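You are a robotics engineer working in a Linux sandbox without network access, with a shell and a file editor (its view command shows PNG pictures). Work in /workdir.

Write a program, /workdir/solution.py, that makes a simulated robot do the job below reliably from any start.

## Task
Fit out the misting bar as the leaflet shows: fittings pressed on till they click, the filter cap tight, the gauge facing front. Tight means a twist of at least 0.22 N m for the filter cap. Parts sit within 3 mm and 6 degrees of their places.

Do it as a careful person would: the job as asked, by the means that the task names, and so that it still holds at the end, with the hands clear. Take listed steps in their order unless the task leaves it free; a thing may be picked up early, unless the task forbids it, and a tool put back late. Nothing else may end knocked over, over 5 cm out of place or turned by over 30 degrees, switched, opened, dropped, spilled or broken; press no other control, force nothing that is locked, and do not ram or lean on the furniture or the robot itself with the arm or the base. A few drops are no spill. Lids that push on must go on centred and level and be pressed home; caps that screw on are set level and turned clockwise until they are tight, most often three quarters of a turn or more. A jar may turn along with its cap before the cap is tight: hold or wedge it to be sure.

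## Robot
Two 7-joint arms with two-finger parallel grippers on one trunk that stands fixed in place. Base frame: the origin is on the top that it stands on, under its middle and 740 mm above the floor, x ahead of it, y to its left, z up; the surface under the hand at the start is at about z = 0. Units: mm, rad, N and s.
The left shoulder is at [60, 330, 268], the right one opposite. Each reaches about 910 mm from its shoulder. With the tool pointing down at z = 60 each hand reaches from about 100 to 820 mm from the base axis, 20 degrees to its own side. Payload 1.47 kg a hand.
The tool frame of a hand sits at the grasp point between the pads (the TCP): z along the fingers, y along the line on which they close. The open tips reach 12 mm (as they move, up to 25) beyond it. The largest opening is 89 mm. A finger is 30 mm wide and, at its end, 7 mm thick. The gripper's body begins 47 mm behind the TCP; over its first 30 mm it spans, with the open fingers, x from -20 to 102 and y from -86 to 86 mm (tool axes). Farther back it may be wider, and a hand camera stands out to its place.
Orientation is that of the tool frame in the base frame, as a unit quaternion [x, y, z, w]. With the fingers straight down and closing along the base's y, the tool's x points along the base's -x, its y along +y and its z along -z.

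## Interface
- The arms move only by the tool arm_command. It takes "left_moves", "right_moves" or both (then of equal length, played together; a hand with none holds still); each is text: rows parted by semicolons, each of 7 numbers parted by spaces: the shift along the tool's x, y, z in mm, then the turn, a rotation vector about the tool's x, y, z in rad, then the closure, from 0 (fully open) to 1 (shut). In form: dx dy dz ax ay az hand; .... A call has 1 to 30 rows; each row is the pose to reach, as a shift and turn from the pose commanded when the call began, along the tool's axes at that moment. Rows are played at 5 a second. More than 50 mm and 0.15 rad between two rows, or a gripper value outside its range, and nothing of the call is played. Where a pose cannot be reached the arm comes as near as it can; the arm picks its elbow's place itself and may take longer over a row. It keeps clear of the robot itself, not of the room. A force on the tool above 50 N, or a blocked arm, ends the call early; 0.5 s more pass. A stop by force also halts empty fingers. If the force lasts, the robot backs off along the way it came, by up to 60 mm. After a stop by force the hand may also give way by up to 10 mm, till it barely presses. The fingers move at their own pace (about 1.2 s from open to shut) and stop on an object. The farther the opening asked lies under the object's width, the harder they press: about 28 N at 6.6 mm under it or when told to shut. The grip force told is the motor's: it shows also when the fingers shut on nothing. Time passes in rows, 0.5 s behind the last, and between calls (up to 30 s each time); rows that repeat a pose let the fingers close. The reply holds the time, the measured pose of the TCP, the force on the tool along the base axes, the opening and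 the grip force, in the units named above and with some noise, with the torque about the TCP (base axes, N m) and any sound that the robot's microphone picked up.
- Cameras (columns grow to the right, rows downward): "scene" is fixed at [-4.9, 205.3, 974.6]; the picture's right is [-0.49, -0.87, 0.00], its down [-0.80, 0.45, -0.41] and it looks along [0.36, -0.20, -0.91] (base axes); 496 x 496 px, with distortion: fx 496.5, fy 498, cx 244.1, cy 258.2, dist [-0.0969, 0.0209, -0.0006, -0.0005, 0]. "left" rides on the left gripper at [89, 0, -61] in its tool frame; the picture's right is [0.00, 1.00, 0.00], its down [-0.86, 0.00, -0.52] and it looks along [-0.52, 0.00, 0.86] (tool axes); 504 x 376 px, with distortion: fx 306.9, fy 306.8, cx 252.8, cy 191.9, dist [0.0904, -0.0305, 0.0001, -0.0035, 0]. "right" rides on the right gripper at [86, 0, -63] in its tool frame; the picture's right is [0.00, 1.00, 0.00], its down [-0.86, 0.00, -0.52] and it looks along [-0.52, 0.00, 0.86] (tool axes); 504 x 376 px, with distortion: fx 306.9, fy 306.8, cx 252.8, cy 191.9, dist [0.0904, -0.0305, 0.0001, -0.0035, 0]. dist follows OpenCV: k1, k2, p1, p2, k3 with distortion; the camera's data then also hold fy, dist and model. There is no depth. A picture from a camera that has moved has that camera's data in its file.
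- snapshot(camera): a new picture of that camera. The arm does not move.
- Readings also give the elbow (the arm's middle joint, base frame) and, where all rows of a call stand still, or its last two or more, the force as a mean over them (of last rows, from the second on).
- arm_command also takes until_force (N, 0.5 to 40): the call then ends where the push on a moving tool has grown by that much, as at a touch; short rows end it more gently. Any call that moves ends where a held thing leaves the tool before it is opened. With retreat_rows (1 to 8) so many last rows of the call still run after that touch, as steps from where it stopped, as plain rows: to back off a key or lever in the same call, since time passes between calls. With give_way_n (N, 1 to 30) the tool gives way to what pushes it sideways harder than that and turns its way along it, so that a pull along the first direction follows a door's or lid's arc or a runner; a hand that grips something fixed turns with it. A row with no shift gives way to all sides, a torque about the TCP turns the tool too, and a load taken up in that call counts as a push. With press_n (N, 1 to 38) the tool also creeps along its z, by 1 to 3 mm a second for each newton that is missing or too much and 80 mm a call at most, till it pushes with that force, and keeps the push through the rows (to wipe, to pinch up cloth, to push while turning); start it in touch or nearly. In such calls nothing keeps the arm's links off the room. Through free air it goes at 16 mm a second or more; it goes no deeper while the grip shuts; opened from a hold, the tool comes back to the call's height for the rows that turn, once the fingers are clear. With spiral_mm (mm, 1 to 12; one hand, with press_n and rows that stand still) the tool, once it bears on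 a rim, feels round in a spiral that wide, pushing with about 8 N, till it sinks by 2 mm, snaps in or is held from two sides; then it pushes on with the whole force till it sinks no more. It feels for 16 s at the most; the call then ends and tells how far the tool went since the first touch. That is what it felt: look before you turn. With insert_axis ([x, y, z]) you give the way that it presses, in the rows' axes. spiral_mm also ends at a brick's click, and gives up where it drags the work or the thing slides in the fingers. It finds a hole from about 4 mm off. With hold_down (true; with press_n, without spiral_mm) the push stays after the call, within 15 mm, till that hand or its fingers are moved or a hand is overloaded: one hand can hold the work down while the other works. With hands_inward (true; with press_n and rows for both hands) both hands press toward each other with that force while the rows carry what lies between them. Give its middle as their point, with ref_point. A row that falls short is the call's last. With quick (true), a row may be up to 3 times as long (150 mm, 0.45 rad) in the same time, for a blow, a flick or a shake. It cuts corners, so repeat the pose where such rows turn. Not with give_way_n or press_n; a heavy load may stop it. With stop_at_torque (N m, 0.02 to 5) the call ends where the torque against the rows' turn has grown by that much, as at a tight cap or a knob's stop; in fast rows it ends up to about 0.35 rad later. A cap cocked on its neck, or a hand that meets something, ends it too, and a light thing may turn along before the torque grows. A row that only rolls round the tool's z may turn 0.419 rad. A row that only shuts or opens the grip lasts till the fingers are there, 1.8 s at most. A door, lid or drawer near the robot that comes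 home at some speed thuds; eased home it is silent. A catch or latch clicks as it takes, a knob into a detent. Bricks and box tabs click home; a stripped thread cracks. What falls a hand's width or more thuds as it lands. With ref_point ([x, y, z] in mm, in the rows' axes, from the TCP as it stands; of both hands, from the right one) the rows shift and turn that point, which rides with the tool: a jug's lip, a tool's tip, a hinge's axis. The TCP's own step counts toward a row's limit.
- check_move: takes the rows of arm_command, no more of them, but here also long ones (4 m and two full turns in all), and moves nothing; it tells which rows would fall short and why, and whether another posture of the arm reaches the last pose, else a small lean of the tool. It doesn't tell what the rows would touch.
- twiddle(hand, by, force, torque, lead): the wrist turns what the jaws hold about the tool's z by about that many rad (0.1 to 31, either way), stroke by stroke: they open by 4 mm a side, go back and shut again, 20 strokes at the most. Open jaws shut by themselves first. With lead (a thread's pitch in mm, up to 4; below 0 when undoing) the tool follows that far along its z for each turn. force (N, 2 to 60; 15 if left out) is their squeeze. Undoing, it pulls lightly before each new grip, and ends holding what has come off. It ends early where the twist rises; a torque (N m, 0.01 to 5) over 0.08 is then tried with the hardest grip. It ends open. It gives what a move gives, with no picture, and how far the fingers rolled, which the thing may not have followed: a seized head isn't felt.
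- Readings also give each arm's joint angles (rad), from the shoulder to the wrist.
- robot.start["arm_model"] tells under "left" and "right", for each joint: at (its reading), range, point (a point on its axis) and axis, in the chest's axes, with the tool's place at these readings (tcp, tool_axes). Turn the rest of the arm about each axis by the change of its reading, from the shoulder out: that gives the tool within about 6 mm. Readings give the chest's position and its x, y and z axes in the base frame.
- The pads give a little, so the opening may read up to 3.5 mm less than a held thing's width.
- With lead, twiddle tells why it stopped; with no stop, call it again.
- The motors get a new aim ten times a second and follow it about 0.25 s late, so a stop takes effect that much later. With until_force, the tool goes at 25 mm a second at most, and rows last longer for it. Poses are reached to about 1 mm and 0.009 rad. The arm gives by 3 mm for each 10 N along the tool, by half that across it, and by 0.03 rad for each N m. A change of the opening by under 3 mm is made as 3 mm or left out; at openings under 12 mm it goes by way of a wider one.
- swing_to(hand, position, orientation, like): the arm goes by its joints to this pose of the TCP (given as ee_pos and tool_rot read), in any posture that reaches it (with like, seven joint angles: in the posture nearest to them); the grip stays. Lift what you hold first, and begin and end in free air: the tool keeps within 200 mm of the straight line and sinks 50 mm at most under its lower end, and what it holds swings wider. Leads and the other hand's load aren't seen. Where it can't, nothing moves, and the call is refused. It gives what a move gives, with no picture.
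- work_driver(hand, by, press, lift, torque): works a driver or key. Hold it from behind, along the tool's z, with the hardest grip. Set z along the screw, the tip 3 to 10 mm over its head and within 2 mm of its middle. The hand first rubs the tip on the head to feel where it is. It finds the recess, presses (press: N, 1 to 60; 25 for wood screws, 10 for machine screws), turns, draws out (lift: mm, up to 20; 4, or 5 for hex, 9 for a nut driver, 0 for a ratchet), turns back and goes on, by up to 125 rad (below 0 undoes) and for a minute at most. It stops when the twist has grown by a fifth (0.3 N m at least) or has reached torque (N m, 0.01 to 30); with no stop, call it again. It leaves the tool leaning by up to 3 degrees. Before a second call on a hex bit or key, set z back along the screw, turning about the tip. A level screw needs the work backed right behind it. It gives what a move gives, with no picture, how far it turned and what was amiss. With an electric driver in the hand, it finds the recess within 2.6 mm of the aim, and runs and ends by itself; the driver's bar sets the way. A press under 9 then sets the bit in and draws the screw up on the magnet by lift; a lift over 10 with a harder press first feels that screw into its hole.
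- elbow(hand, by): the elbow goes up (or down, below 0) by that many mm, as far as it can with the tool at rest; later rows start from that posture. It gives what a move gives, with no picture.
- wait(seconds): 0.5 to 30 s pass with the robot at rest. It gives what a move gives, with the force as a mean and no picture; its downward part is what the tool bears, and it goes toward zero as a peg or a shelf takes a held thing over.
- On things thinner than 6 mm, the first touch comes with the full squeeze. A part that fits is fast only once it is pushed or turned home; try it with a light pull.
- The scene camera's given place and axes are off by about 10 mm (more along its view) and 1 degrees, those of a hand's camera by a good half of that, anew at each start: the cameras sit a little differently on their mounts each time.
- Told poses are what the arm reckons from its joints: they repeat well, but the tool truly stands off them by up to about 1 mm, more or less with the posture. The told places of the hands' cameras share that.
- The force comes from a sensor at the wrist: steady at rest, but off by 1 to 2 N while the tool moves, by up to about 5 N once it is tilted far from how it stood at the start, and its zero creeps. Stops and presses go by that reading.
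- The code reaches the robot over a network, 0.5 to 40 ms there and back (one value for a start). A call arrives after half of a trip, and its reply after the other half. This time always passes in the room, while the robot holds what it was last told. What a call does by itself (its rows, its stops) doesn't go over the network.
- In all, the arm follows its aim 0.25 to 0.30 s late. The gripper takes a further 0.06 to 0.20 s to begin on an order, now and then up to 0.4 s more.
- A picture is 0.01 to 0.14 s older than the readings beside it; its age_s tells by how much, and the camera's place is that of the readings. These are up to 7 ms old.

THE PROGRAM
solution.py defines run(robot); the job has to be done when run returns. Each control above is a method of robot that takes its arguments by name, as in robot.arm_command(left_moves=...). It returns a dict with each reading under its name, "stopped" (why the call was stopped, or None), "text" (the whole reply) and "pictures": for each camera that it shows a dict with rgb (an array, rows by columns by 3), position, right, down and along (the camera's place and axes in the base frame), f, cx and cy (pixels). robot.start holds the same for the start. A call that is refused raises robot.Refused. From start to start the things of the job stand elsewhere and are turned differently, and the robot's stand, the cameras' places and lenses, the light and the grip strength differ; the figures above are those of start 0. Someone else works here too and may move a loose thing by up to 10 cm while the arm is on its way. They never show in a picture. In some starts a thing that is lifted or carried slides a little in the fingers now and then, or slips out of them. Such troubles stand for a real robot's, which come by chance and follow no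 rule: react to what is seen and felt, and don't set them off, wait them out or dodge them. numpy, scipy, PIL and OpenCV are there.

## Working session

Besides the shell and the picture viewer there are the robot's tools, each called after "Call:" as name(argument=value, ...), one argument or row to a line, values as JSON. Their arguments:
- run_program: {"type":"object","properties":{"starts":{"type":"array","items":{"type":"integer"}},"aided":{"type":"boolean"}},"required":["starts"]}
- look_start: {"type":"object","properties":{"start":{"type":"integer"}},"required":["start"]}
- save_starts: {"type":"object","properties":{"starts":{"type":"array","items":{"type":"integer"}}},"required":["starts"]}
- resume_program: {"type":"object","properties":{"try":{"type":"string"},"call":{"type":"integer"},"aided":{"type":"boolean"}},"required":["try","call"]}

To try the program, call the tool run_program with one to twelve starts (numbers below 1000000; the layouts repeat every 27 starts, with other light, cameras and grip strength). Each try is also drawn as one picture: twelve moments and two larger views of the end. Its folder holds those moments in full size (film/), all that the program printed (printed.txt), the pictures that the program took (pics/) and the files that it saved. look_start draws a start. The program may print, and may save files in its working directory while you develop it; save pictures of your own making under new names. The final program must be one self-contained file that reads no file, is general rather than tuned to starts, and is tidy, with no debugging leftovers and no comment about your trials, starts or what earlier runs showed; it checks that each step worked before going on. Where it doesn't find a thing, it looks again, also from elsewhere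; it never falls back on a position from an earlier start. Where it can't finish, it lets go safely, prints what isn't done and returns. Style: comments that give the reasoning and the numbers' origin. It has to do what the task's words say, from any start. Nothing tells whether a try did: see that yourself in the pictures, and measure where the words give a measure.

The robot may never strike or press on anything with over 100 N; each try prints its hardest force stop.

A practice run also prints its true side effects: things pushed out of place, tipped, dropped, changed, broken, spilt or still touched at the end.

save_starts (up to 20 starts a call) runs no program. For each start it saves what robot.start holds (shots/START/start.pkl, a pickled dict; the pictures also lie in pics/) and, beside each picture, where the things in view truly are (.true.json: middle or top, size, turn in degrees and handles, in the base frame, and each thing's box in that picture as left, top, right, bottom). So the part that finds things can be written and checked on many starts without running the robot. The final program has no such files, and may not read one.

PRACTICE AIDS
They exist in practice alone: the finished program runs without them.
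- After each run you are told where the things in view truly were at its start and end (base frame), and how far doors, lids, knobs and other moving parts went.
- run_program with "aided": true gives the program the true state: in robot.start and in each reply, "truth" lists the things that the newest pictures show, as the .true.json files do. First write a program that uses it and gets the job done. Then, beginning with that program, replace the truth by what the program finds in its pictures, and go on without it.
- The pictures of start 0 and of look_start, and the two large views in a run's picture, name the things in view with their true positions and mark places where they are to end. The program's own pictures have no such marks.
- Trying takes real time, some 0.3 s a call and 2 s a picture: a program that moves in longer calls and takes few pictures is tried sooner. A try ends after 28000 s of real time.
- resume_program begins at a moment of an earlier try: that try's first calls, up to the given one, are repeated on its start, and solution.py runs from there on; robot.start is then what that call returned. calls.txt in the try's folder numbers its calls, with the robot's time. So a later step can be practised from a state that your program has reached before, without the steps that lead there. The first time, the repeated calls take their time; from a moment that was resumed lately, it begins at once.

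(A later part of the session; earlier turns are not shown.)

```bash
cd /workdir; cat src/f_bench.py src/g_plan.py
```

```text
# --------------------------------------------------------------------------------------
# Knowing the table: the first survey, and keeping up with things that get moved.
# --------------------------------------------------------------------------------------

# Heights that the hands stay over while things are unaccounted for: the leaflet, the
# stand with its tallest riser and nozzle, and a riser in its rack.
OVER_LEAFLET, OVER_STAND, OVER_PARTS = 270.0, 195.0, 145.0
# How far a thing at rest may be from where it was seen: if it was left alone, and if nudged.
STAYED, NUDGED = np.array([2, 2, 1e-3, 1e-6, 1e-6, 0.5]), np.array([4, 4, 1e-3, 1e-6, 1e-6, 3])  # turns in mm at its far end
# The least merit of a real find. Steel scores low, and white has many look-alikes.
ENOUGH_MERIT = {"gauge": 0.3, "screen": 0.3, "stopper": 0.5, "leaflet": 0.25}


def believable(thing, score):
    return score > ENOUGH_MERIT.get(thing.name, 0.38)


class Bench:
    """The two hands and all that is known of the table. One hand works at a time."""

    def __init__(self, robot):
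        self.robot, self.link = robot, Link(robot)
        self.hands = [Hand(side, self.link) for side in ("left", "right")]
        self.hand = self.hands[1]  # the one at work
        self.stand, self.boards, self.leaflet, self.parts = make_things()
        self.clutter, self.floor = [], OVER_LEAFLET
        self.steady = set()  # things that were doubted at a glance and then found where they were

    def things(self, *but):
        everything = (self.stand, self.leaflet, *self.boards, *self.clutter, *self.parts)
        return [thing for thing in everything if thing.pose is not None and thing not in but]

    def other(self, hand):
        return self.hands[hand is self.hands[0]]

    def space(self, hand, *but, parked=True):
        """What a hand has to keep clear of, with the other arm at rest or else where it is."""
        other = self.other(hand)
        joints = other.rest_posture() if parked else other.joints
        return Space(self.things(*but), np.vstack([ROBOT_BALLS, other.as_obstacle(joints)]), self.floor)

    def park(self, hand):
        """Takes an arm to its rest; where there is no way, it first goes back the way it came."""
        while np.abs(hand.rest_posture() - hand.joints).max() > 0.2:
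            space = self.space(hand, parked=False)
            if not (hand.travel(hand.rest_posture(), space) or hand.step_back(space)):
                raise Setback(f"the {hand.side} arm finds no way to its rest")
        hand.trail.clear()

    def go(self, hand, joints):
        """Makes a hand the one at work and takes it to a posture; returns whether it got there."""
        self.park(self.other(hand))
        self.hand = hand
        return hand.travel(joints, self.space(hand))

    def snap(self, hand):
        return View(self.robot.snapshot(camera=hand.side)["pictures"][hand.side], hand, self.hand)

    def look(self, hand, target, distance, count=1, dislike=lambda sights: 0):
        """Up to `count` pictures of a point from above and from different sides, from farther off if need be."""
        views, target = [], np.asarray(target, float)

        def rating(sights):
            alike = [np.maximum(0.7 - angle(sights, target - view.eye), 0) for view in views]
            slant = angle(sights, -UP)
            return np.where(slant < 53 * DEG, 1.5 * slant ** 2 + dislike(sights) + 5 * np.max(alike, 0, initial=0), np.inf)

        for _ in range(count):
            postures = (joints for farther in (1, 1.2, 1.45)
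                        for joints in hand.viewpoints(LOOKING_DOWN, target, [distance * farther], self.space(hand), rating))
            if any(self.go(hand, joints) for joints in postures):
                views.append(self.snap(hand))
        return views

    def side_views(self, earlier):
        """Postures in which the idle hand sees the working hand's load well: from low down and
        from a new side, past that hand and the stand, and not against the leaflet's drawings."""
        hand, watcher = self.hand, self.other(self.hand)
        points = carry(hand.pose @ hand.grasp, hand.part.inside[::3, :3])
        target = (points.mean(0) + (hand.pose @ hand.grasp)[:3, 3]) / 2
        gripper = Shape([block("none", corners[0], corners[-1]) for corners in np.sort(hand_corners(hand.gap), axis=1)])

        def meets(shape, frame, eye, reach=1):
            return struck(shape, carry(inverse(frame), eye), carry(inverse(frame), points), reach)

        def rating(sights):
            slant = angle(sights, -UP)
            cost = np.where((slant > 40 * DEG) & (slant < 76 * DEG), ((slant - 63 * DEG) / (20 * DEG)) ** 2, np.inf)
            for k in np.flatnonzero(np.isfinite(cost)):
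                eye = target - 250 * sights[k]
                cost[k] += 5 * np.mean(meets(gripper, hand.pose, eye) | meets(self.stand.shape, self.stand.pose, eye))
                cost[k] += np.mean(meets(self.leaflet.shape, self.leaflet.pose, eye, 4))
            for view in earlier:
                alike = sights @ unit(target - view.eye)
                cost += np.where(alike < 0.97, (2 if view.hand is hand else 4) * alike ** 4, np.inf)
            return cost

        return watcher.viewpoints(LOOKING_ACROSS, target, [225, 290], self.space(watcher, parked=False), rating)

    def watch(self, earlier):
        """One more picture of the load, by the idle hand; None if that gets nowhere."""
        watcher = self.other(self.hand)
        if any(watcher.travel(joints, self.space(watcher, parked=False)) for joints in self.side_views(earlier)):
            return self.snap(watcher)

    def look_with_either(self, target, distance, count=1, **options):
        """The same by the hand at work, unless it cannot, or is empty and the other much nearer."""
        far = [length(hand.chain.shoulder - target) - 200 * (hand is self.hand) - 1000 * bool(hand.part) for hand in self.hands]
        for k in np.argsort(far):
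            views = self.look(self.hands[k], target, distance, count, **options)
            if views:
                return views
        return []

    def spot(self, views, thing, place=None, radius=190):
        """Searches the pictures for a thing, near a place or all over; returns whether it is found."""
        area = () if place is None else (np.maximum(place[:2] - radius, (80, -800)), place[:2] + radius)
        thing.pose = None
        self.restack()
        frame, score = search(views, thing, self.things(), *area) if views else (None, 0)
        if believable(thing, score):
            thing.pose = frame
            self.restack()
        return thing.pose is not None

    def restack(self):
        """What is mounted goes with the stand."""
        for part in self.parts:
            if part.mounted is not None:
                part.pose = None if self.stand.pose is None else self.stand.pose @ part.mounted

    def find(self, thing):
        """Looks for a thing where it should be, then round that place, then over the whole table."""
        close = 320 if thing.flat else 230
        if thing.pose is not None:
            thing.whereabouts, others = thing.middle, self.things(thing)
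            views = self.look_with_either(thing.middle, close, 3)
            frame, score = settle(views, thing, thing.pose, others)
            thing.pose = frame if believable(thing, score) and apart(thing, frame, thing.pose) < 8 else None
            if thing.pose is None:
                self.spot(views, thing, thing.whereabouts, 60)
        self.restack()
        floor = self.floor
        places = [thing.whereabouts] * (thing.whereabouts is not None) + [np.array([300., y, 0]) for y in (150, -150, 420, -420)]
        try:
            for place in places:
                if thing.pose is None:
                    self.floor = max(floor, OVER_STAND if thing.flat else OVER_PARTS)
                    views = self.look_with_either(place * [1, 1, 0], 360, 3)
                    if self.spot(views, thing, place, 230):
                        self.floor, place = floor, thing.middle
                        self.spot(self.look_with_either(place, close, 3) + views, thing, place, 190 if thing.flat else 60)
        finally:
            self.floor = floor
        if thing.pose is None:
            raise Lost(f"the {thing.name} is nowhere to be seen")

    def catch_up(self, things):
        """Looks for things that may have left their places, the large ones first. A part that
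        is lost holds up only its own step."""
        for thing in sorted(things, key=lambda thing: not thing.flat):
            before = thing.pose
            if thing.flat and before is not None:
                thing.whereabouts, thing.pose = thing.middle, None
            try:
                self.find(thing)
                if before is not None and apart(thing, thing.pose, before) < 4:
                    self.steady.add(thing)
            except Lost:
                if thing.flat:
                    raise

    def still_there(self, view, thing, trust):
        """Fits a thing anew where it was last seen, and takes over that share of the change.
        False if the picture shows that place without it."""
        others, reach = self.things(thing), length(thing.shape.corners - thing.shape.middle).max()
        fits = []
        for spread in (STAYED, NUDGED):
            frame = fit([view], thing.shape, thing.pose, spread / [1, 1, 1, 1, 1, reach], others)
            fits.append((frame, *agreement([view], thing.shape, frame, others)))
        frame, share, shown = fits[int(fits[1][1] > fits[0][1] + 0.1)]
        if share > MATCHED and (thing.flat or apart(thing, frame, thing.pose) < 5):
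            thing.pose = blend(thing.pose, frame, trust)
            self.restack()
            return True
        return shown < 0.5 or thing in self.steady

    def check_surroundings(self, place, focus):
        """One picture from where the hand is, to see that the things near a place are still there.
        For the part in focus it counts a little less than the many pictures before it."""
        view = self.snap(self.hand)
        loose = [part for part in self.parts if part.pose is not None and part.mounted is None]
        near = [thing for thing in [self.stand, *loose] if length(thing.middle - place) < (260 if thing.flat else 130)]
        moved = [thing for thing in near if not self.still_there(view, thing, (thing is focus) * (1 if thing.flat else 0.3))]
        if moved:
            raise Moved(moved)
        return view

    def sightings(self, views):
        """The poses that single pictures give the stand, best first. Till the cameras are
        calibrated, pictures from different sides disagree too much to be used together."""
        found = sorted(((view, *sight_stand(view, self.stand)) for view in views), key=lambda f: -f[2])
        return [(view, frame) for view, frame, score in found if score > 0.4]

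    def locate_stand(self, views):
        for y in (0, 250, -250, None):
            for _, frame in self.sightings(views):
                self.stand.pose = levelled(frame)
                return
            views = [] if y is None else self.look_with_either((300, y, 0), 460, 2)
        raise Lost("the stand is nowhere to be seen")

    def adjust_camera(self, hand):
        """Calibrates a hand's camera on the stand; returns the pictures."""
        for _ in range(3):
            sightings = self.sightings(self.look(hand, self.stand.middle, 290, 5))
            views = [view for view, _ in sightings]
            if len(views) >= 3:
                reconcile(hand, sightings, self.stand)
                calibrate(hand, views, [self.stand])
                if all(agreement([view], self.stand.shape, self.stand.pose)[0] > 0.3 for view in views):
                    return views
            hand.correction = pose()
            self.locate_stand(views[-1:])
        raise Lost(f"the {hand.side} camera's pictures of the stand don't agree")

    def survey(self):
        """Finds the large things from high up, then each camera's true place, then the parts."""
        for hand in self.hands:
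            hand.rise(350 - hand.pose[2, 3])
        views = [view for hand in self.hands[::-1] for y in (480, 250, 0) for view in self.look(hand, (360, y * hand.outward, 0), 480)]
        self.locate_stand(views)
        if not self.spot(views, self.leaflet, np.array([560, self.stand.pose[1, 3]]), 300):
            self.leaflet.whereabouts = self.stand.middle + 280 * X
            self.find(self.leaflet)
        for hand, board in zip(self.hands, self.boards):
            if not self.spot(views, board, self.stand.middle + 330 * hand.outward * Y, 200):
                self.find(board)
        self.clutter, self.floor = [find_clutter(views, self.things())], OVER_PARTS
        for hand, board in zip(self.hands, self.boards):
            own = self.adjust_camera(hand) + self.look(hand, board.middle, 380, 4)
            choose_rack(own[-4:], board)
            calibrate(hand, own, [self.stand, board])
            hand.calibrated = True
            views += own
        self.leaflet.pose = fit(views, self.leaflet.shape, self.leaflet.pose, FLAT * 2, (), (20, 12, 8, 5, 3))
        self.clutter = []
        self.clutter = [find_clutter(views, self.things())]
        for part in self.parts:
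            self.spot(views, part)
        self.floor = 0.0
        # The tilt of a part that an edge props up takes a closer look.
        self.catch_up([part for part in self.parts if part.pose is None or not self.at_rest(part)])

    def at_rest(self, part):
        resting = laid_down(part, part.pose, Space(self.things(part)))
        return resting is not None and apart(part, resting, part.pose) < 0.5


# --------------------------------------------------------------------------------------
# Planning holds. The hand always comes straight down and leaves straight up, but it may
# lean: a part that lies is taken by a corner of the pads with the hand leaning one way,
# and stands upright once the hand leans the other way.
# --------------------------------------------------------------------------------------

Hold = namedtuple("Hold", "tool width narrow wide cost")  # the tool's pose in the part's frame; three openings
Way = namedtuple("Way", "cost hand hold frame joints opening")  # a hold on a part that is in the pose `frame`
HOVER = 70.0  # the straight way down that is planned for
MARGIN = 1.0  # the least room that is planned for round the fingers


def pad_contact(shape, tips):
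    """For fingertips in each pose: the width that the pads meet, its middle along the closing
    line, the whole part's half width about that, the size of the contact and its place."""
    points = carry(inverse(tips), shape.points)
    x, y, z = np.moveaxis(points, -1, 0)
    # The hand may be over 1 mm off: what could be met sets the width, what surely is sets the size.
    between = (np.abs(x) < PAD_HALF + 1.5) & (z < 1.5)
    on_pad = (np.abs(x) < PAD_HALF - 1) & (z < -1) & (z > 1 - PAD_LENGTH)
    starts = np.flatnonzero(np.diff(shape.owner, prepend=-1))
    sides, sizes = [], []
    for out in (y, -y):
        sides.append(np.max(out, 1, where=between, initial=-99))
        crest = out > np.maximum.reduceat(out, starts, 1)[:, shape.owner] - 0.25
        touched = on_pad & crest & (out > sides[-1][:, None] - 0.7)  # the pads give by about that
        extent = [np.max(v, 1, where=touched, initial=-99) - np.min(v, 1, where=touched, initial=99) for v in (x, z)]
        sizes.append(np.hypot(*np.maximum(extent, 0)))
    middle = (sides[0] - sides[1]) / 2
    place = touched @ shape.points / np.maximum(touched.sum(1), 1)[:, None]
    return sides[0] + sides[1], middle, np.abs(y - middle[:, None]).max(1), np.minimum(*sizes), place


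def holds_on(part):
    """The sound holds on a part. The pads' leading corner reaches past its axis by some
    overlap at some station, or else the pads close on its two ends."""
    tall, overlaps = part.shape.corners[:, 2].max(), [4, 5.5, 7, 9, 11.5, 15]
    spacing = 1 + tall // 60
    roll, lean, overlap, station = grid(part.rolls, np.array([0, 15, 30, 37, 45, 60, 75, 90]) * DEG, overlaps, np.arange(3, tall + 25, spacing))
    corners = pose(np.outer(overlap, X) + np.outer(station, UP)) @ turn(Y, -lean)
    tips = turn(UP, roll) @ corners @ pose(-PAD_HALF * X) @ FINGERS_DOWN
    kinds = np.column_stack([roll, lean, overlap, station // (5 * spacing)])
    roll, overlap, aside = grid(part.rolls, overlaps, [0, -5, 5, -9, 9])
    tips = np.concatenate([tips, turn(UP, roll) @ pose(np.outer(overlap, X) + np.outer(aside, Y), np.column_stack([Y, UP, X]))])
    kinds = np.vstack([kinds, np.column_stack([roll, roll - 9, overlap, aside])])
    width, middle, half, size, place = pad_contact(part.shape, tips)
    tools = tips @ pose(np.outer(middle, Y) - np.outer(tip_reach(width), UP))
    narrow, wide = 2 * half + 6, np.minimum(2 * half + 13, WIDEST)
    # A long contact keeps the part from swivelling; a short lever keeps its foot on aim.
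    cost = 10 / np.maximum(size, 1) + 4 / kinds[:, 2] + length(place - part.shape.middle) / 80 + place[:, 2] / 150
    alone = Space([], np.insert(part.shape.points[::5], 3, 0, axis=1), -np.inf)
    good = np.flatnonzero((size > 3.9) & (narrow < WIDEST))
    good = good[np.argsort(cost[good])]
    good = good[np.unique(np.column_stack([kinds, width.round()])[good], axis=0, return_index=True)[1]]  # the best of each kind
    good = good[alone.beside_hand(tools[good], narrow[good]) > 2.9]
    return [Hold(tools[k] @ turn(UP, flip), width[k], narrow[k], wide[k], cost[k]) for k in good for flip in (0, np.pi)]


def pressing_holds(height):
    """Shut fingertips on a point of the axis: flat on it or, leaning, by the middle of an edge."""
    tips = [pose()] + [turn(axis, side * lean * DEG) @ pose(side * edge) for lean in (10, 20, 30) for side in (1, -1)
                       for axis, edge in ((X, 6.5 * Y), (Y, -PAD_HALF * X))]
    return [Hold(pose(height * UP) @ tip @ FINGERS_DOWN @ pose(-tip_reach(0) * UP), 0, 0, 0, 4 * angle(tip[:3, 2], UP)) for tip in tips]


def lean_cost(tools):
    """A leaning hand is less exact, and sees little with its camera on the under side. One that
    lies nearly level sweeps low over the table and is a last resort."""
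    lean = angle(tools[..., :3, 2], -UP)
    cost = 0.5 * (lean / (45 * DEG)) ** 2 + 0.3 * np.maximum(-tools[..., 2, 0], 0) + 4 * (lean > 62 * DEG)
    return np.where(lean < 95 * DEG, cost, np.inf)


def clear_ways(space, holds, frames, costs, margin=MARGIN):
    """Tries each hold on a part in each pose. Returns the pairs that leave room: their holds'
    and poses' numbers, the tool's poses, the openings to come with and the costs."""
    which, where = grid(range(len(holds)), range(len(frames)))
    tools, width, narrow, wide, _ = (np.array(column)[which] for column in zip(*holds))
    tools = frames[where] @ tools
    cost = np.broadcast_to(costs, len(frames))[where] + lean_cost(tools)
    live = np.flatnonzero(np.isfinite(cost))
    for gap in (width, narrow):
        live = live[space.under_hand(tools[live], gap[live]) > margin - 0.1]
    for gap, height in ((narrow, 0), (width, 0), (narrow, 10), (narrow, 30), (narrow, HOVER)):
        room = space.beside_hand(raised(tools[live], height), gap[live], 10)
        cost[live] += 0.6 * (1 - room / 10) ** 2
        cost[live] += np.maximum(MARGIN - room, 0)
        live = live[room > margin]
    tools, narrow, wide = tools[live], narrow[live], wide[live]
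    roomy = (space.under_hand(tools, wide) > 0.9) & (space.beside_hand(tools, wide, 10) > 3)
    return which[live], where[live], tools, np.where(roomy, wide, narrow), cost[live] + 0.3 * ~roomy


def best_ways(hand, space, holds, frames, costs=0.0, margin=MARGIN):
    """For each hold the best way to have it on a part in one of these poses, or None."""
    ways = [None] * len(holds)
    which, where, tools, opening, cost = clear_ways(space, holds, frames, costs, margin)
    joints, strain = hand.chain.postures(tools, space, HOVER)
    cost = cost + 0.6 * strain + hand.distrust(tools)
    for k in np.argsort(-cost):
        if np.isfinite(cost[k]):
            ways[which[k]] = Way(cost[k], hand, holds[which[k]], frames[where[k]], joints[k], opening[k])
    return ways


def cheapest(ways):
    return min(filter(None, ways), key=lambda way: way.cost, default=None)


def best_move(bench, part, frame, goals, costs=0.0):
    """The best way to take a part that is in a pose, such that the same hold brings it to one
    of the goals."""
    starts = frame @ part.twins
    tools = np.array([hold.tool for hold in part.holds])
    spaces = {hand: bench.space(hand, part) for hand in bench.hands}
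    # What a hold costs at the least lets the search stop early; fingertips under the table rule it out.
    placed = starts[:, None] @ tools
    tips = carry(placed, [(-PAD_HALF, 0, 25), (PAD_HALF, 0, 25)])
    least = np.where((tips[..., 2] - Space(bench.things()).ground(tips)).min(-1) > 0, lean_cost(placed), np.inf).min(0)
    least += [hold.cost for hold in part.holds] + lean_cost(goals[:, None] @ tools).min(0)
    order = [k for k in np.argsort(least) if np.isfinite(least[k])]
    best = None
    for first in range(0, len(order), 16):
        if best and best.cost < least[order[first]] + 1:
            break
        for hand in bench.hands:
            takes = list(filter(None, best_ways(hand, spaces[hand], [part.holds[k] for k in order[first:first + 16]], starts)))
            puts = best_ways(hand, spaces[hand], [take.hold for take in takes], goals, costs) if takes else []
            extra = 0.15 * (hand is not bench.hand)  # changing hands takes time
            best = cheapest([best] + [take._replace(cost=take.cost + put.cost + take.hold.cost + extra) for take, put in zip(takes, puts) if put])
    return best


def free_places(bench, part, near):
    """The three best level places for putting a part down: roomy, near a point and the stand,
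    and well away from the robot's columns."""
    space = Space(bench.things(part))
    places = np.column_stack(grid(np.arange(200, 460, 15), np.arange(-500, 501, 15), [0.]))
    places[:, 2] = space.ground(places)
    room, elbow_room = space.from_balls(np.insert(places, 3, 0, axis=1)[:, None]), Space([], floor=-np.inf).round_points(places)
    rating = np.minimum(room, 80) + 0.4 * np.minimum(elbow_room, 210) - 0.04 * (length(places - near) + length(places - bench.stand.middle))
    rating[room < part.shape.middle[2] + 20] = -np.inf
    for _ in range(3):
        if np.isfinite(rating.max()):
            place = places[rating.argmax()]
            rating[length(places - place) < 100] = -np.inf
            yield place


def put_at(place, part, frames):
    """A part's poses in these orientations, with its middle over a place and its lowest point on it."""
    lowest = carry(frames, part.shape.corners)[..., 2].min(-1)
    return pose(place - carry(frames, part.shape.middle) * [1, 1, 0] - np.multiply.outer(lowest, UP)) @ frames


def resting_poses(bench, part):
    """Poses in which a part may be laid out anew."""
    lying = turn(Y, 90 * DEG) @ turn(UP, 90 * DEG)
    frames = np.array([pose()] * part.squat + list(turn(UP, circle(8)[[2, 6, 1, 7, 0, 3, 5, 4]]) @ lying))
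    return [frame for place in free_places(bench, part, part.middle) for frame in put_at(place, part, frames)]


def free_turns(hand, space, tools, joints, gap, pivot, by):
    """For a hand in each pose and posture, how much of a turn about the vertical through a
    pivot its surroundings and its joints allow. Near the last joint's limit the robot would
    contort its elbow, so 0.35 rad are kept spare there."""
    free, live, joints = np.zeros(len(tools)), np.arange(len(tools)), joints.copy()
    for turned in np.linspace(0, by, 2 + int(abs(by) / (6 * DEG))):
        poses = about(pivot, np.r_[0, 0, 0, UP * turned]) @ tools[live]
        joints[live], good = hand.chain.solve(poses, joints[live])
        good &= np.isfinite(hand.chain.strain(joints[live])) & (np.abs(joints[live, 6]) < hand.chain.high[6] - 0.35)
        good &= (space.round_hand(poses, gap[live]) > 2) & (space.round_balls(hand.chain.link_balls(joints[live])) > 3)
        live = live[good]
        free[live] = abs(turned)
        if not len(live):
            break
    return free
```

```bash
cd /workdir; cat src/h_job.py
```

```text
# --------------------------------------------------------------------------------------
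# The job.
# --------------------------------------------------------------------------------------

# Where a part goes, in the stand's frame: its foot when home; how far above that the foot first
# meets the mouth, is surely inside it, and is let go; and the yaws that will do.
Seat = namedtuple("Seat", "foot mouth inside loose yaws")
ANY_YAW = circle(24)
SPIGOT_HOME, NOZZLE_DEPTH = 37.2, 9.2


def socket(x, y):
    return Seat((x, y, SPIGOT_HOME), RING_TOP - SPIGOT_HOME, 7.0, 2.0, ANY_YAW)


SEATS = {  # in the leaflet's order
    **{f"{colour} riser": socket(RINGS[colour], ROW) for colour in RISERS},
    **{f"{colour} nozzle": Seat((RINGS[colour], ROW, SPIGOT_HOME + tall - NOZZLE_DEPTH), NOZZLE_DEPTH, 5.5, 2.5, ANY_YAW) for colour, tall in RISERS.items()},
    "stopper": socket(RINGS["white"], ROW),
    "screen": Seat((HOUSING, -ROW, 35), 39, 34, 18, ANY_YAW),
    "cap": Seat((HOUSING, -ROW, 63), 22, 13, 7, ANY_YAW),  # it passes over the screen and bears 10 mm above home
    "coupling": Seat((INLET, -ROW, 44), 18, 13.5, 10, ANY_YAW),
    "tap": Seat((TAP_STEM, -ROW, 47), 10.5, 5.5, 2.0, circle(6)),
    "gauge": socket(GAUGE_SOCKET, -ROW),
}
NEEDS = {**{f"{colour} nozzle": f"{colour} riser" for colour in RISERS}, "cap": "screen"}
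AWKWARD = 7.0  # the cost of a plan with a level hand, or with several joints near their limits
SIGHTING_GAP = 20.0  # between a foot and its mouth, so that pictures from the side tell them apart
HARDEST_PUSH = 46.5  # push fits take up to 45 N, and the arm stops itself at 50
PITCH, STROKE = 3.0, -150 * DEG  # the cap's thread; clockwise from above
TIGHT = 0.36  # N m: well over the 0.22 asked for, and under the 0.6 at which the pads slip


class Fitter(Bench):
    """Takes the parts to the stand and makes them fast."""

    def home(self, part, rise=0.0):
        return self.stand.pose @ pose(np.add(SEATS[part.name].foot, rise * UP))

    def seat_goals(self, part):
        """The poses in which a part may be let go on the stand, and their costs. Where the
        fingers can't follow a spigot all the way in, it drops the rest by itself."""
        seat = SEATS[part.name]
        rise, yaw = grid([0, 4, 7.5] if part.spigot else [0], seat.yaws)
        return raised(self.home(part, seat.loose) @ turn(UP, yaw), rise), 0.25 * rise

    def arrive(self, way):
        """Goes to a perch straight above a way's pose, high enough to pass over the stand."""
        hand, hand.aim = way.hand, way.frame @ way.hold.tool
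        joints = hand.chain.perch(way.joints, OVER_STAND - HOVER - min(way.frame[2, 3], (way.frame @ way.hold.tool)[2, 3] - 25))
        if not (self.go(hand, joints) or self.go(hand, way.joints)):
            raise Setback(f"no free way for the {hand.side} hand")

    def leave(self):
        self.hand.rise(OVER_STAND + 25 - min(self.hand.pose[2, 3], self.hand.foot_height + 25))

    # ---- Taking and carrying

    def take(self, part, way):
        hand, hold = way.hand, way.hold
        part.pose, hand.taken = way.frame, part
        hand.grip(way.opening)
        self.arrive(way)
        for height in (45, 30):
            self.check_surroundings(part.middle, part)
            tool = part.pose @ hold.tool
            if self.space(hand, part).round_hand(tool[None], way.opening)[0] < -1:
                raise Setback(f"no room to take the {part.name} after all")
            hand.lower(raised(tool, height))
        if hand.feel(tool, 4):
            if hand.pose[2, 3] > tool[2, 3] + 2.5:
                raise Setback(f"the fingers met something on their way to the {part.name}")
            hand.glide(raised(hand.pose, 0.7))
        hand.grip(0)
        # The pads give by up to 3.5 mm, and a nozzle's hexagon may lie flats or corners out.
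        if not -4.5 < hand.gap - hold.width < 3:
            raise Setback(f"the fingers did not close on the {part.name} as planned")
        # The pads centre and square the part; only its place along them is as it lay.
        slack = step_of(inverse(hand.pose) @ tool) * [1, 0, 1, 0, 1, 0]
        hand.part, hand.hold, hand.grasp, hand.origin = part, hold, twist(slack) @ inverse(hold.tool), part.pose
        part.pose, part.mounted = None, None
        self.link.sounds.clear()
        hand.glide(raised(hand.pose, 25), 8)
        self.leave()

    def bring_over(self, goals, level, focus=None):
        """Takes what is held over the best of the goals that `goals()` gives, and down till its
        origin is at a level. Returns that goal, the opening to let go with and a last picture."""
        hand, part = self.hand, self.hand.part
        for _ in range(3):
            # What was planned with 1 mm to spare still holds when the grasp is that much off.
            way, = best_ways(hand, self.space(hand), [hand.hold._replace(tool=inverse(hand.grasp))], *goals(), MARGIN - 2.5)
            if way is None:
                break
            chosen = np.abs(goals()[0] - way.frame).sum((1, 2)).argmin()
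            self.arrive(way)
            try:
                self.check_surroundings(way.frame[:3, 3], focus)
                hand.lower(raised(goals()[0][chosen], level - way.frame[2, 3]) @ inverse(hand.grasp))
                view = self.check_surroundings(way.frame[:3, 3], focus)
                return goals()[0][chosen], way.opening, view
            except Moved as trouble:
                self.leave()
                self.catch_up(trouble.things)
                self.park(self.other(hand))
                self.hand = hand
        raise Setback(f"the {part.name} can't be brought to its place as it is held")

    def sight_load(self, own_view):
        """Measures how the held part stands over its seat. The hand's own camera sees it too
        nearly from above for that, so the other hand looks from new sides till the foot's place
        is sure. A part that can't be made out keeps the grasp it was thought to have."""
        hand, part, others = self.hand, self.hand.part, self.things(self.stand)
        taken, grasp = [own_view], hand.grasp
        usable = list(filter(None, [own_view.of_load(part, self.stand, others)]))
        try:
            while len(taken) < 5 and (view := self.watch(taken)):
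                taken.append(view)
                usable += filter(None, [view.of_load(part, self.stand, others)])
                if len(usable) >= 2:
                    found, score = locate_load(usable, part, hand.grasp)
                    grasp = found if score > MATCHED else hand.grasp
                    if len(usable) >= 3 and score > 0.35 and doubt(usable, part.shape, grasp) < 0.3:
                        break
        finally:
            self.park(self.other(hand))
        hand.grasp = grasp

    def set_down(self, tool, into_hole):
        """Lowers what is held by touch; returns how far the hand stays above the pose given."""
        hand = self.hand
        free = hand.force
        # Stopped in a chamfer, it pushes on with 7 N and gives way to the side; the stand slides at 15 N.
        for _ in range(6 if hand.feel(tool, 4, 2) and into_hole else 0):
            push, above = hand.force - free, hand.pose[2, 3] - tool[2, 3]
            if above < 1:
                break
            hand.shift(0.25 * push * [1, 1, 0] - min(0.5 * (7 - push[2]), 2.5) * UP)
        hand.relax(free)
        return hand.pose[2, 3] - tool[2, 3]

    def let_go(self, opening):
        hand = self.hand
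        hand.grip(opening)
        part, hand.part = hand.part, None
        if part is not None and part.mounted is None:
            part.pose = hand.pose @ hand.grasp
        hand.glide(raised(hand.pose, 20), 8)
        self.leave()

    def lay_down(self, frames):
        """Puts what is held down in one of these poses, on the table or in a rack."""
        hand, part = self.hand, self.hand.part
        racked = part.spigot > 0 and frames[0, 2, 2] > 0.96 and Space(self.things()).ground(frames[0, :3, 3]) == RACK_TOP
        goal, opening, _ = self.bring_over(lambda: (frames, 0.0), frames[0, 2, 3] + 10 + part.spigot * racked)
        if self.set_down(raised(goal, 0 if racked else -25) @ inverse(hand.grasp), racked) > (8 if racked else 33):
            self.leave()
            raise Setback(f"the {part.name} can't be put down there")
        self.let_go(opening)
        self.find(part)

    def insert(self, part):
        """Lowers what is held into its seat as far as it goes without force, and lets go."""
        hand, seat = self.hand, SEATS[part.name]
        mouth = seat.foot[2] + seat.mouth
        for _ in range(4):
            goal, opening, view = self.bring_over(lambda: self.seat_goals(part), mouth + SIGHTING_GAP, self.stand)
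            self.sight_load(view)
            tool = goal @ inverse(hand.grasp)
            # A part that has slid far in the fingers needs a new plan and a new look.
            if angle(tool[:3, 2], hand.pose[:3, 2]) < 8 * DEG and self.space(hand).round_hand(tool[None], hand.gap)[0] > MARGIN - 3:
                hand.lower(raised(tool, mouth + 5 - goal[2, 3]))
                short = self.set_down(tool, True)
                if short < 1.5 or goal[2, 3] + short < seat.foot[2] + seat.inside or self.clicked():
                    part.mounted = inverse(self.stand.pose) @ raised(goal, short)
                    self.restack()
                    if part.name == "cap":
                        self.start_thread(part, opening)
                    return self.let_go(opening)
            self.leave()
        raise Setback(f"the {part.name} does not find its seat")

    def start_thread(self, cap, opening):
        """Up to a quarter turn under a light push, so that the cap has caught before it is let go."""
        hand = self.hand
        free, = free_turns(hand, self.space(hand, cap), hand.pose[None], hand.joints[None], np.array([opening]), cap.middle, -90 * DEG)
        hand.shift(-2.5 * UP)
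        hand.swivel(-free, cap.middle, stop_at_torque=0.25)

    def lay_out(self, part, limit):
        """A plan to lay a part out anew, so that it can then be mounted for less than the limit:
        the way to take it and the poses to put it in. None if there is no such plan."""
        plans = []
        for rest in resting_poses(self, part):
            way = best_move(self, part, part.pose, rest @ part.twins)
            then = way and best_move(self, part, rest, *self.seat_goals(part))
            if then and max(way.cost, then.cost) < limit:
                plans.append((way.cost + then.cost, way, rest @ part.twins))
            if len(plans) == 4:
                break
        return min(plans, key=lambda plan: plan[0])[1:] if plans else None

    def mount(self, part):
        """Brings a part to its seat. If it lies badly, it is first laid out anew, or else a
        neighbour that is in the way."""
        moved = []
        for _ in range(5):
            way = best_move(self, part, part.pose, *self.seat_goals(part))
            if way is None or (way.cost > AWKWARD and part not in moved):
                near = [p for p in self.parts if p.pose is not None and p.mounted is None and length(p.middle - part.middle) < 110]
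                near = [part] if way else sorted(set(near) - set(moved) | {part}, key=lambda p: length(p.middle - part.middle))
                plans = ((p, self.lay_out(p, way.cost - 1.5 if way else np.inf)) for p in near)
                mover, plan = next(((p, plan) for p, plan in plans if plan), (None, None))
                if plan:
                    self.take(mover, plan[0])
                    self.lay_down(plan[1])
                    moved.append(mover)
                    continue
            if way:
                self.take(part, way)
                return self.insert(part)
            break
        raise Setback(f"the {part.name} can't be got hold of")

    # ---- Making fast

    def come_over(self, part, way):
        """Goes over a mounted part and sights the stand from there; returns the tool's goal."""
        self.arrive(way)
        before = self.stand.pose
        self.check_surroundings(part.middle, self.stand)
        return self.stand.pose @ inverse(before) @ way.frame @ way.hold.tool

    def touch_top(self, part):
        """Sets shut fingertips on a mounted part, and so finds out how high it stands. Returns
        their pose on it when it is home, or None if it is not in its seat after all."""
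        seat = SEATS[part.name]
        way = self.best_way_on(part, pressing_holds(part.shape.corners[:, 2].max()), self.home(part) @ turn(UP, ANY_YAW))
        hand = way.hand
        hand.grip(0)
        tool = self.come_over(part, way)
        hand.lower(raised(tool, min(seat.mouth, 22) + 8))
        self.free = hand.force
        touched, above = hand.feel(raised(tool, -3), 3, 2), hand.pose[2, 3] - tool[2, 3]
        part.mounted[2, 3] = seat.foot[2] + above
        self.restack()
        if touched and above < min(seat.inside + 2, seat.mouth - 2):
            return tool
        # It has gone, or it stands on the rim and is to be taken from there.
        part.whereabouts, part.pose, part.mounted = part.middle, part.pose if touched else None, None

    def in_seat(self, part):
        found = self.touch_top(part) is not None
        self.leave()
        return found

    def best_way_on(self, part, holds, frames):
        ways = [cheapest(best_ways(hand, self.space(hand, part), holds, frames, 0.4 * (hand is not self.hand))) for hand in self.hands]
        if not any(ways):
            raise Setback(f"no hand gets at the {part.name} on the stand")
        return cheapest(ways)

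    def press(self, part):
        """Pushes a part home with the fingertips, in steps of about 5 N, till it clicks. The
        arm drifts sideways as it pushes, so each step also steers back onto the axis."""
        tool, hand = self.touch_top(part), self.hand
        if tool is None:
            raise Setback(f"the {part.name} is not in its seat")
        limit, lowest = (8, 1.2) if part.name == "screen" else (HARDEST_PUSH, -4)  # the screen only slides in
        start, given = hand.pose[:3, 3], np.zeros(3)
        for _ in range(30):
            push, height = hand.force - self.free, hand.pose[2, 3] - tool[2, 3]
            if self.clicked() or push[2] > limit or height < lowest:
                break
            step = (start - hand.pose[:3, 3] + 0.35 * push) * [1, 1, 0] - UP * min(3.5, (limit + 1.5 - push[2]) * 0.45)
            given += step
            if hand.shift(step):
                given[:] = 0  # a stop takes the push back by itself
                break
        # Without a click, it must at least stand firm at its height when home.
        done = height < 1.8 if part.name == "screen" else self.clicked() or (push[2] > limit and -3 < height < 0.3)
        hand.shift(10 * UP - given, 5)
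        self.leave()
        if not done:
            raise Setback(f"the {part.name} did not click")

    def clicked(self):
        return any("snap" in sound or "click" in sound for sound in self.link.sounds)

    def grip_to_turn(self, part, holds, frames, by):
        """Takes hold of a mounted part in the way that allows most of a turn; returns that way
        and how far it allows."""
        options = []
        for hand in self.hands:
            space = self.space(hand, part)
            which, where, tools, opening, cost = clear_ways(space, holds, frames, 0.0)
            joints, strain = hand.chain.postures(tools, space, HOVER)
            cost += 0.3 * strain + 0.3 * (hand is not self.hand) + hand.distrust(tools)
            narrow = np.array([hold.narrow for hold in holds])[which]
            free = free_turns(hand, space, tools, joints, narrow, part.middle, by)
            options += [(Way(cost[k] + 3 * (abs(by) - free[k]), hand, holds[which[k]], frames[where[k]], joints[k], narrow[k]), free[k])
                        for k in np.flatnonzero(np.isfinite(cost) & (free > min(abs(by) - 0.01, 20 * DEG)))]
        if not options:
            raise Setback(f"no hand gets at the {part.name} to turn it")
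        way, free = min(options, key=lambda option: option[0].cost)
        way.hand.grip(way.opening)
        tool = self.come_over(part, way)
        way.hand.lower(raised(tool, 25))
        way.hand.lower(tool, 4)
        way.hand.grip(0)
        if abs(way.hand.gap - way.hold.width) > 4:
            raise Setback(f"the fingers did not close on the {part.name}")
        return way, np.sign(by) * free

    def screw_on(self, cap):
        """Turns the cap down stroke by stroke till the twist rises, then degree by degree."""
        hold = Hold(pose(UP * (7 + tip_reach(48.4))) @ FINGERS_DOWN, 48.4, 57, 57, 0)
        _, stroke = self.grip_to_turn(cap, [hold], cap.pose @ cap.twins, STROKE)
        hand = self.hand
        start, lowest = hand.pose, (self.home(cap, -1) @ hold.tool)[2, 3]
        slack, twist_now, turned = hand.torque, 0.0, 0.0
        hand.shift(-2.5 * UP)  # a light push lets the thread take
        while twist_now < TIGHT and turned < 5.5 * 2 * np.pi:
            sink = min(-stroke / (2 * np.pi) * PITCH, max(hand.pose[2, 3] - lowest, 0))
            if hand.roll(-stroke, sink, stop_at_torque=0.25):
                # A stop springs back a little, so the twist is read at rest.
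                for _ in range(14):
                    hand.play([[0, 0, 0, 0, 0, 1 * DEG]] * 3)
                    twist_now = max(twist_now, hand.torque - slack)
                    if twist_now > TIGHT:
                        break
            turned += angle(start[:3, 0], hand.pose[:3, 0])
            if twist_now > 0.27:  # tight enough, even if a weak grip slips before TIGHT
                break
            hand.grip(hold.narrow)
            hand.roll(-angle(start[:3, 0], hand.pose[:3, 0]), pace=0.4)
            hand.glide(pose((*start[:2, 3], hand.pose[2, 3]), start[:3, :3]))
            slack = hand.torque
            hand.grip(0)
        self.let_go(hold.narrow)
        if not self.in_seat(cap) or cap.mounted[2, 3] > SEATS["cap"].foot[2] + 2.5 or twist_now < 0.27:
            raise Setback(f"the cap is not tight and down: {twist_now:.2f} N m")

    def read_dial(self, gauge):
        """Fits the gauge's yaw in its socket, with the side that shows the needle as its face."""
        across = gauge.pose[:3, 1]
        views = self.look_with_either(carry(gauge.pose, DIAL[:3, 3]), 190, 2, dislike=lambda sights: 8 * np.maximum(0.6 - np.abs(sights @ across), 0))
        others = self.things(gauge)
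        frames = [fit(views, gauge.shape, gauge.pose @ turn(UP, by * DEG), np.array([1, 1, 2, 0.01, 0.01, 0.3]), others) for by in (0, -25, 25)]
        frame = max(frames, key=lambda frame: agreement(views, gauge.shape, frame, others)[0])
        votes = []
        for view in views:
            sign = 1 if (view.eye - frame[:3, 3]) @ frame[:3, 1] < 0 else -1
            face = frame @ turn(UP, np.pi * (sign < 0)) @ DIAL @ pose(10 * UP)
            if unit(view.eye - face[:3, 3]) @ face[:3, 2] > 0.33:
                # The needle is at least 19 % darker than the dial; the plain back varies by 2 %.
                votes.append(sign * (needle_contrast(view, face) - 0.07))
        if not votes or agreement(views, gauge.shape, frame, others)[0] < 0.24:
            raise Setback("the gauge's dial can't be made out")
        yaw = heading(inverse(self.stand.pose)[:3, :3] @ frame[:3, 0] * np.sign(sum(votes)))
        gauge.mounted = pose(gauge.mounted[:3, 3]) @ turn(UP, yaw)
        self.restack()
        return yaw

    def face_front(self, gauge):
        """Turns the gauge, still loose in its socket. Flat pads on its faces or its rim square
        it exactly, so after a grip the hand's yaw is the gauge's."""
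        holds = [Hold(pose(DIAL[:3, 3]) @ turn(UP, roll) @ turn(Y, lean * DEG) @ pose(UP * (tip + tip_reach(width))) @ FINGERS_DOWN, width, width + 12, width + 12, 0)
                 for roll, width, tip in ((0, 20, 5), (np.pi / 2, 42, -7)) for lean in (0, -20, 20, -35, 35)]
        for attempt in range(5):
            yaw = self.read_dial(gauge)
            if abs(yaw) < 4 * DEG and attempt:
                return
            way, free = self.grip_to_turn(gauge, holds, gauge.pose @ gauge.twins, -yaw)
            hand = way.hand
            held = inverse(self.stand.pose) @ hand.pose @ inverse(way.hold.tool)
            yaw += (heading(held[:3, 0]) - yaw + np.pi / 2) % np.pi - np.pi / 2
            by = np.clip(-yaw, -abs(free) - 2 * DEG, abs(free) + 2 * DEG)
            hand.swivel(by, gauge.middle, stop_at_torque=0.2)
            gauge.mounted = pose(gauge.mounted[:3, 3]) @ turn(UP, yaw + by)
            self.restack()
            self.let_go(way.opening)
        raise Setback("the gauge does not turn to the front")

    # ---- Setbacks

    def ways_back(self):
        """Where what is held may be put: upright where it stood, or else on a free place with the
        hand leaning as when it took it, which is sure to keep the fingers off the table."""
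        hand, part = self.hand, self.hand.part
        if hand.origin[2, 2] > 0.96 and hand.origin[2, 3] < RACK_TOP:
            yield hand.origin @ part.twins
        for place in free_places(self, part, hand.origin[:3, 3]):
            yield put_at(place + 10 * UP, part, turn(UP, ANY_YAW) @ hand.origin @ hand.hold.tool @ hand.grasp)

    def free_hand(self):
        """Gets the hand empty and clear."""
        hand = self.hand
        if hand.part is None and hand.opening == 0 and hand.gap > 3:
            hand.grip(hand.gap + 8)
        hand.shift(10 * UP)
        self.leave()
        for frames in self.ways_back() if hand.part else ():
            try:
                return self.lay_down(frames)
            except Setback:
                if hand.part is None:
                    return
        if hand.part:
            hand.feel(raised(hand.pose, -hand.foot_height - 10), 3, 12)
            self.let_go(hand.hold.narrow)

    def recover(self, part, trouble):
        """Frees the hand and finds out where the things now are that were being handled."""
        hand, moved = self.hand, getattr(trouble, "things", [])
        hand.mishaps += [] if moved else [hand.aim]
        self.free_hand()
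        self.catch_up(moved)
        if hand.taken in self.parts and hand.taken is not part and hand.taken.mounted is None:
            self.catch_up([hand.taken])
        hand.taken, seat = None, SEATS[part.name]
        place = part.whereabouts if part.pose is None else part.middle
        from_seat = np.inf if place is None else length((place - self.home(part)[:3, 3])[:2])
        if isinstance(trouble, Slipped) and part.pose is None and from_seat < 50:  # it may have dropped into its seat
            part.mounted = pose(np.add(seat.foot, seat.loose * UP))
            self.restack()
        if part.mounted is not None:
            self.in_seat(part)
        elif part.pose is not None and part not in moved and from_seat > 3:
            self.find(part)

    def make_fast(self, part):
        """Takes a part from whatever state it is in to its finished one, as a piece of the stand."""
        if part.pose is None:
            self.find(part)
        if part.mounted is None:
            self.mount(part)
        if part.name == "gauge":
            self.face_front(part)
        if part.name == "cap":
            self.screw_on(part)
        else:
            self.press(part)
        part.mounted[2, 3] = SEATS[part.name].foot[2]
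        self.stand.reshape(self.stand.shape.joined(part.shape, part.mounted))
        self.parts.remove(part)

    def fit_out(self, part):
        """Does a part's step, taking it up again after each setback; returns whether it is done."""
        self.link.sounds.clear()
        self.steady.clear()
        for hand in self.hands:
            hand.mishaps.clear()
        trouble = None
        for _ in range(8):
            try:
                if trouble:
                    self.recover(part, trouble)
                self.make_fast(part)
                return True
            except (Setback, self.robot.Refused) as setback:
                trouble = setback
                print(f"{part.name}: {trouble}")
                if isinstance(trouble, Lost):
                    break
        self.free_hand()
        return False

    def work(self, undone):
        """Does the job, and strikes each part off the list once it is fast."""
        for part in self.parts:
            part.holds = holds_on(part)
        self.survey()
        parts = {part.name: part for part in self.parts}
        for name in SEATS:
            if NEEDS.get(name) not in undone and self.fit_out(parts[name]):
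                undone.remove(name)
        for hand in self.hands:
            self.park(hand)


def run(robot):
    undone = list(SEATS)
    try:
        Fitter(robot).work(undone)
    except (Setback, robot.Refused) as trouble:
        print(f"Stopped: {trouble}")
    print("Not done: " + ", ".join(undone) if undone else "The misting bar is fitted out.")
```

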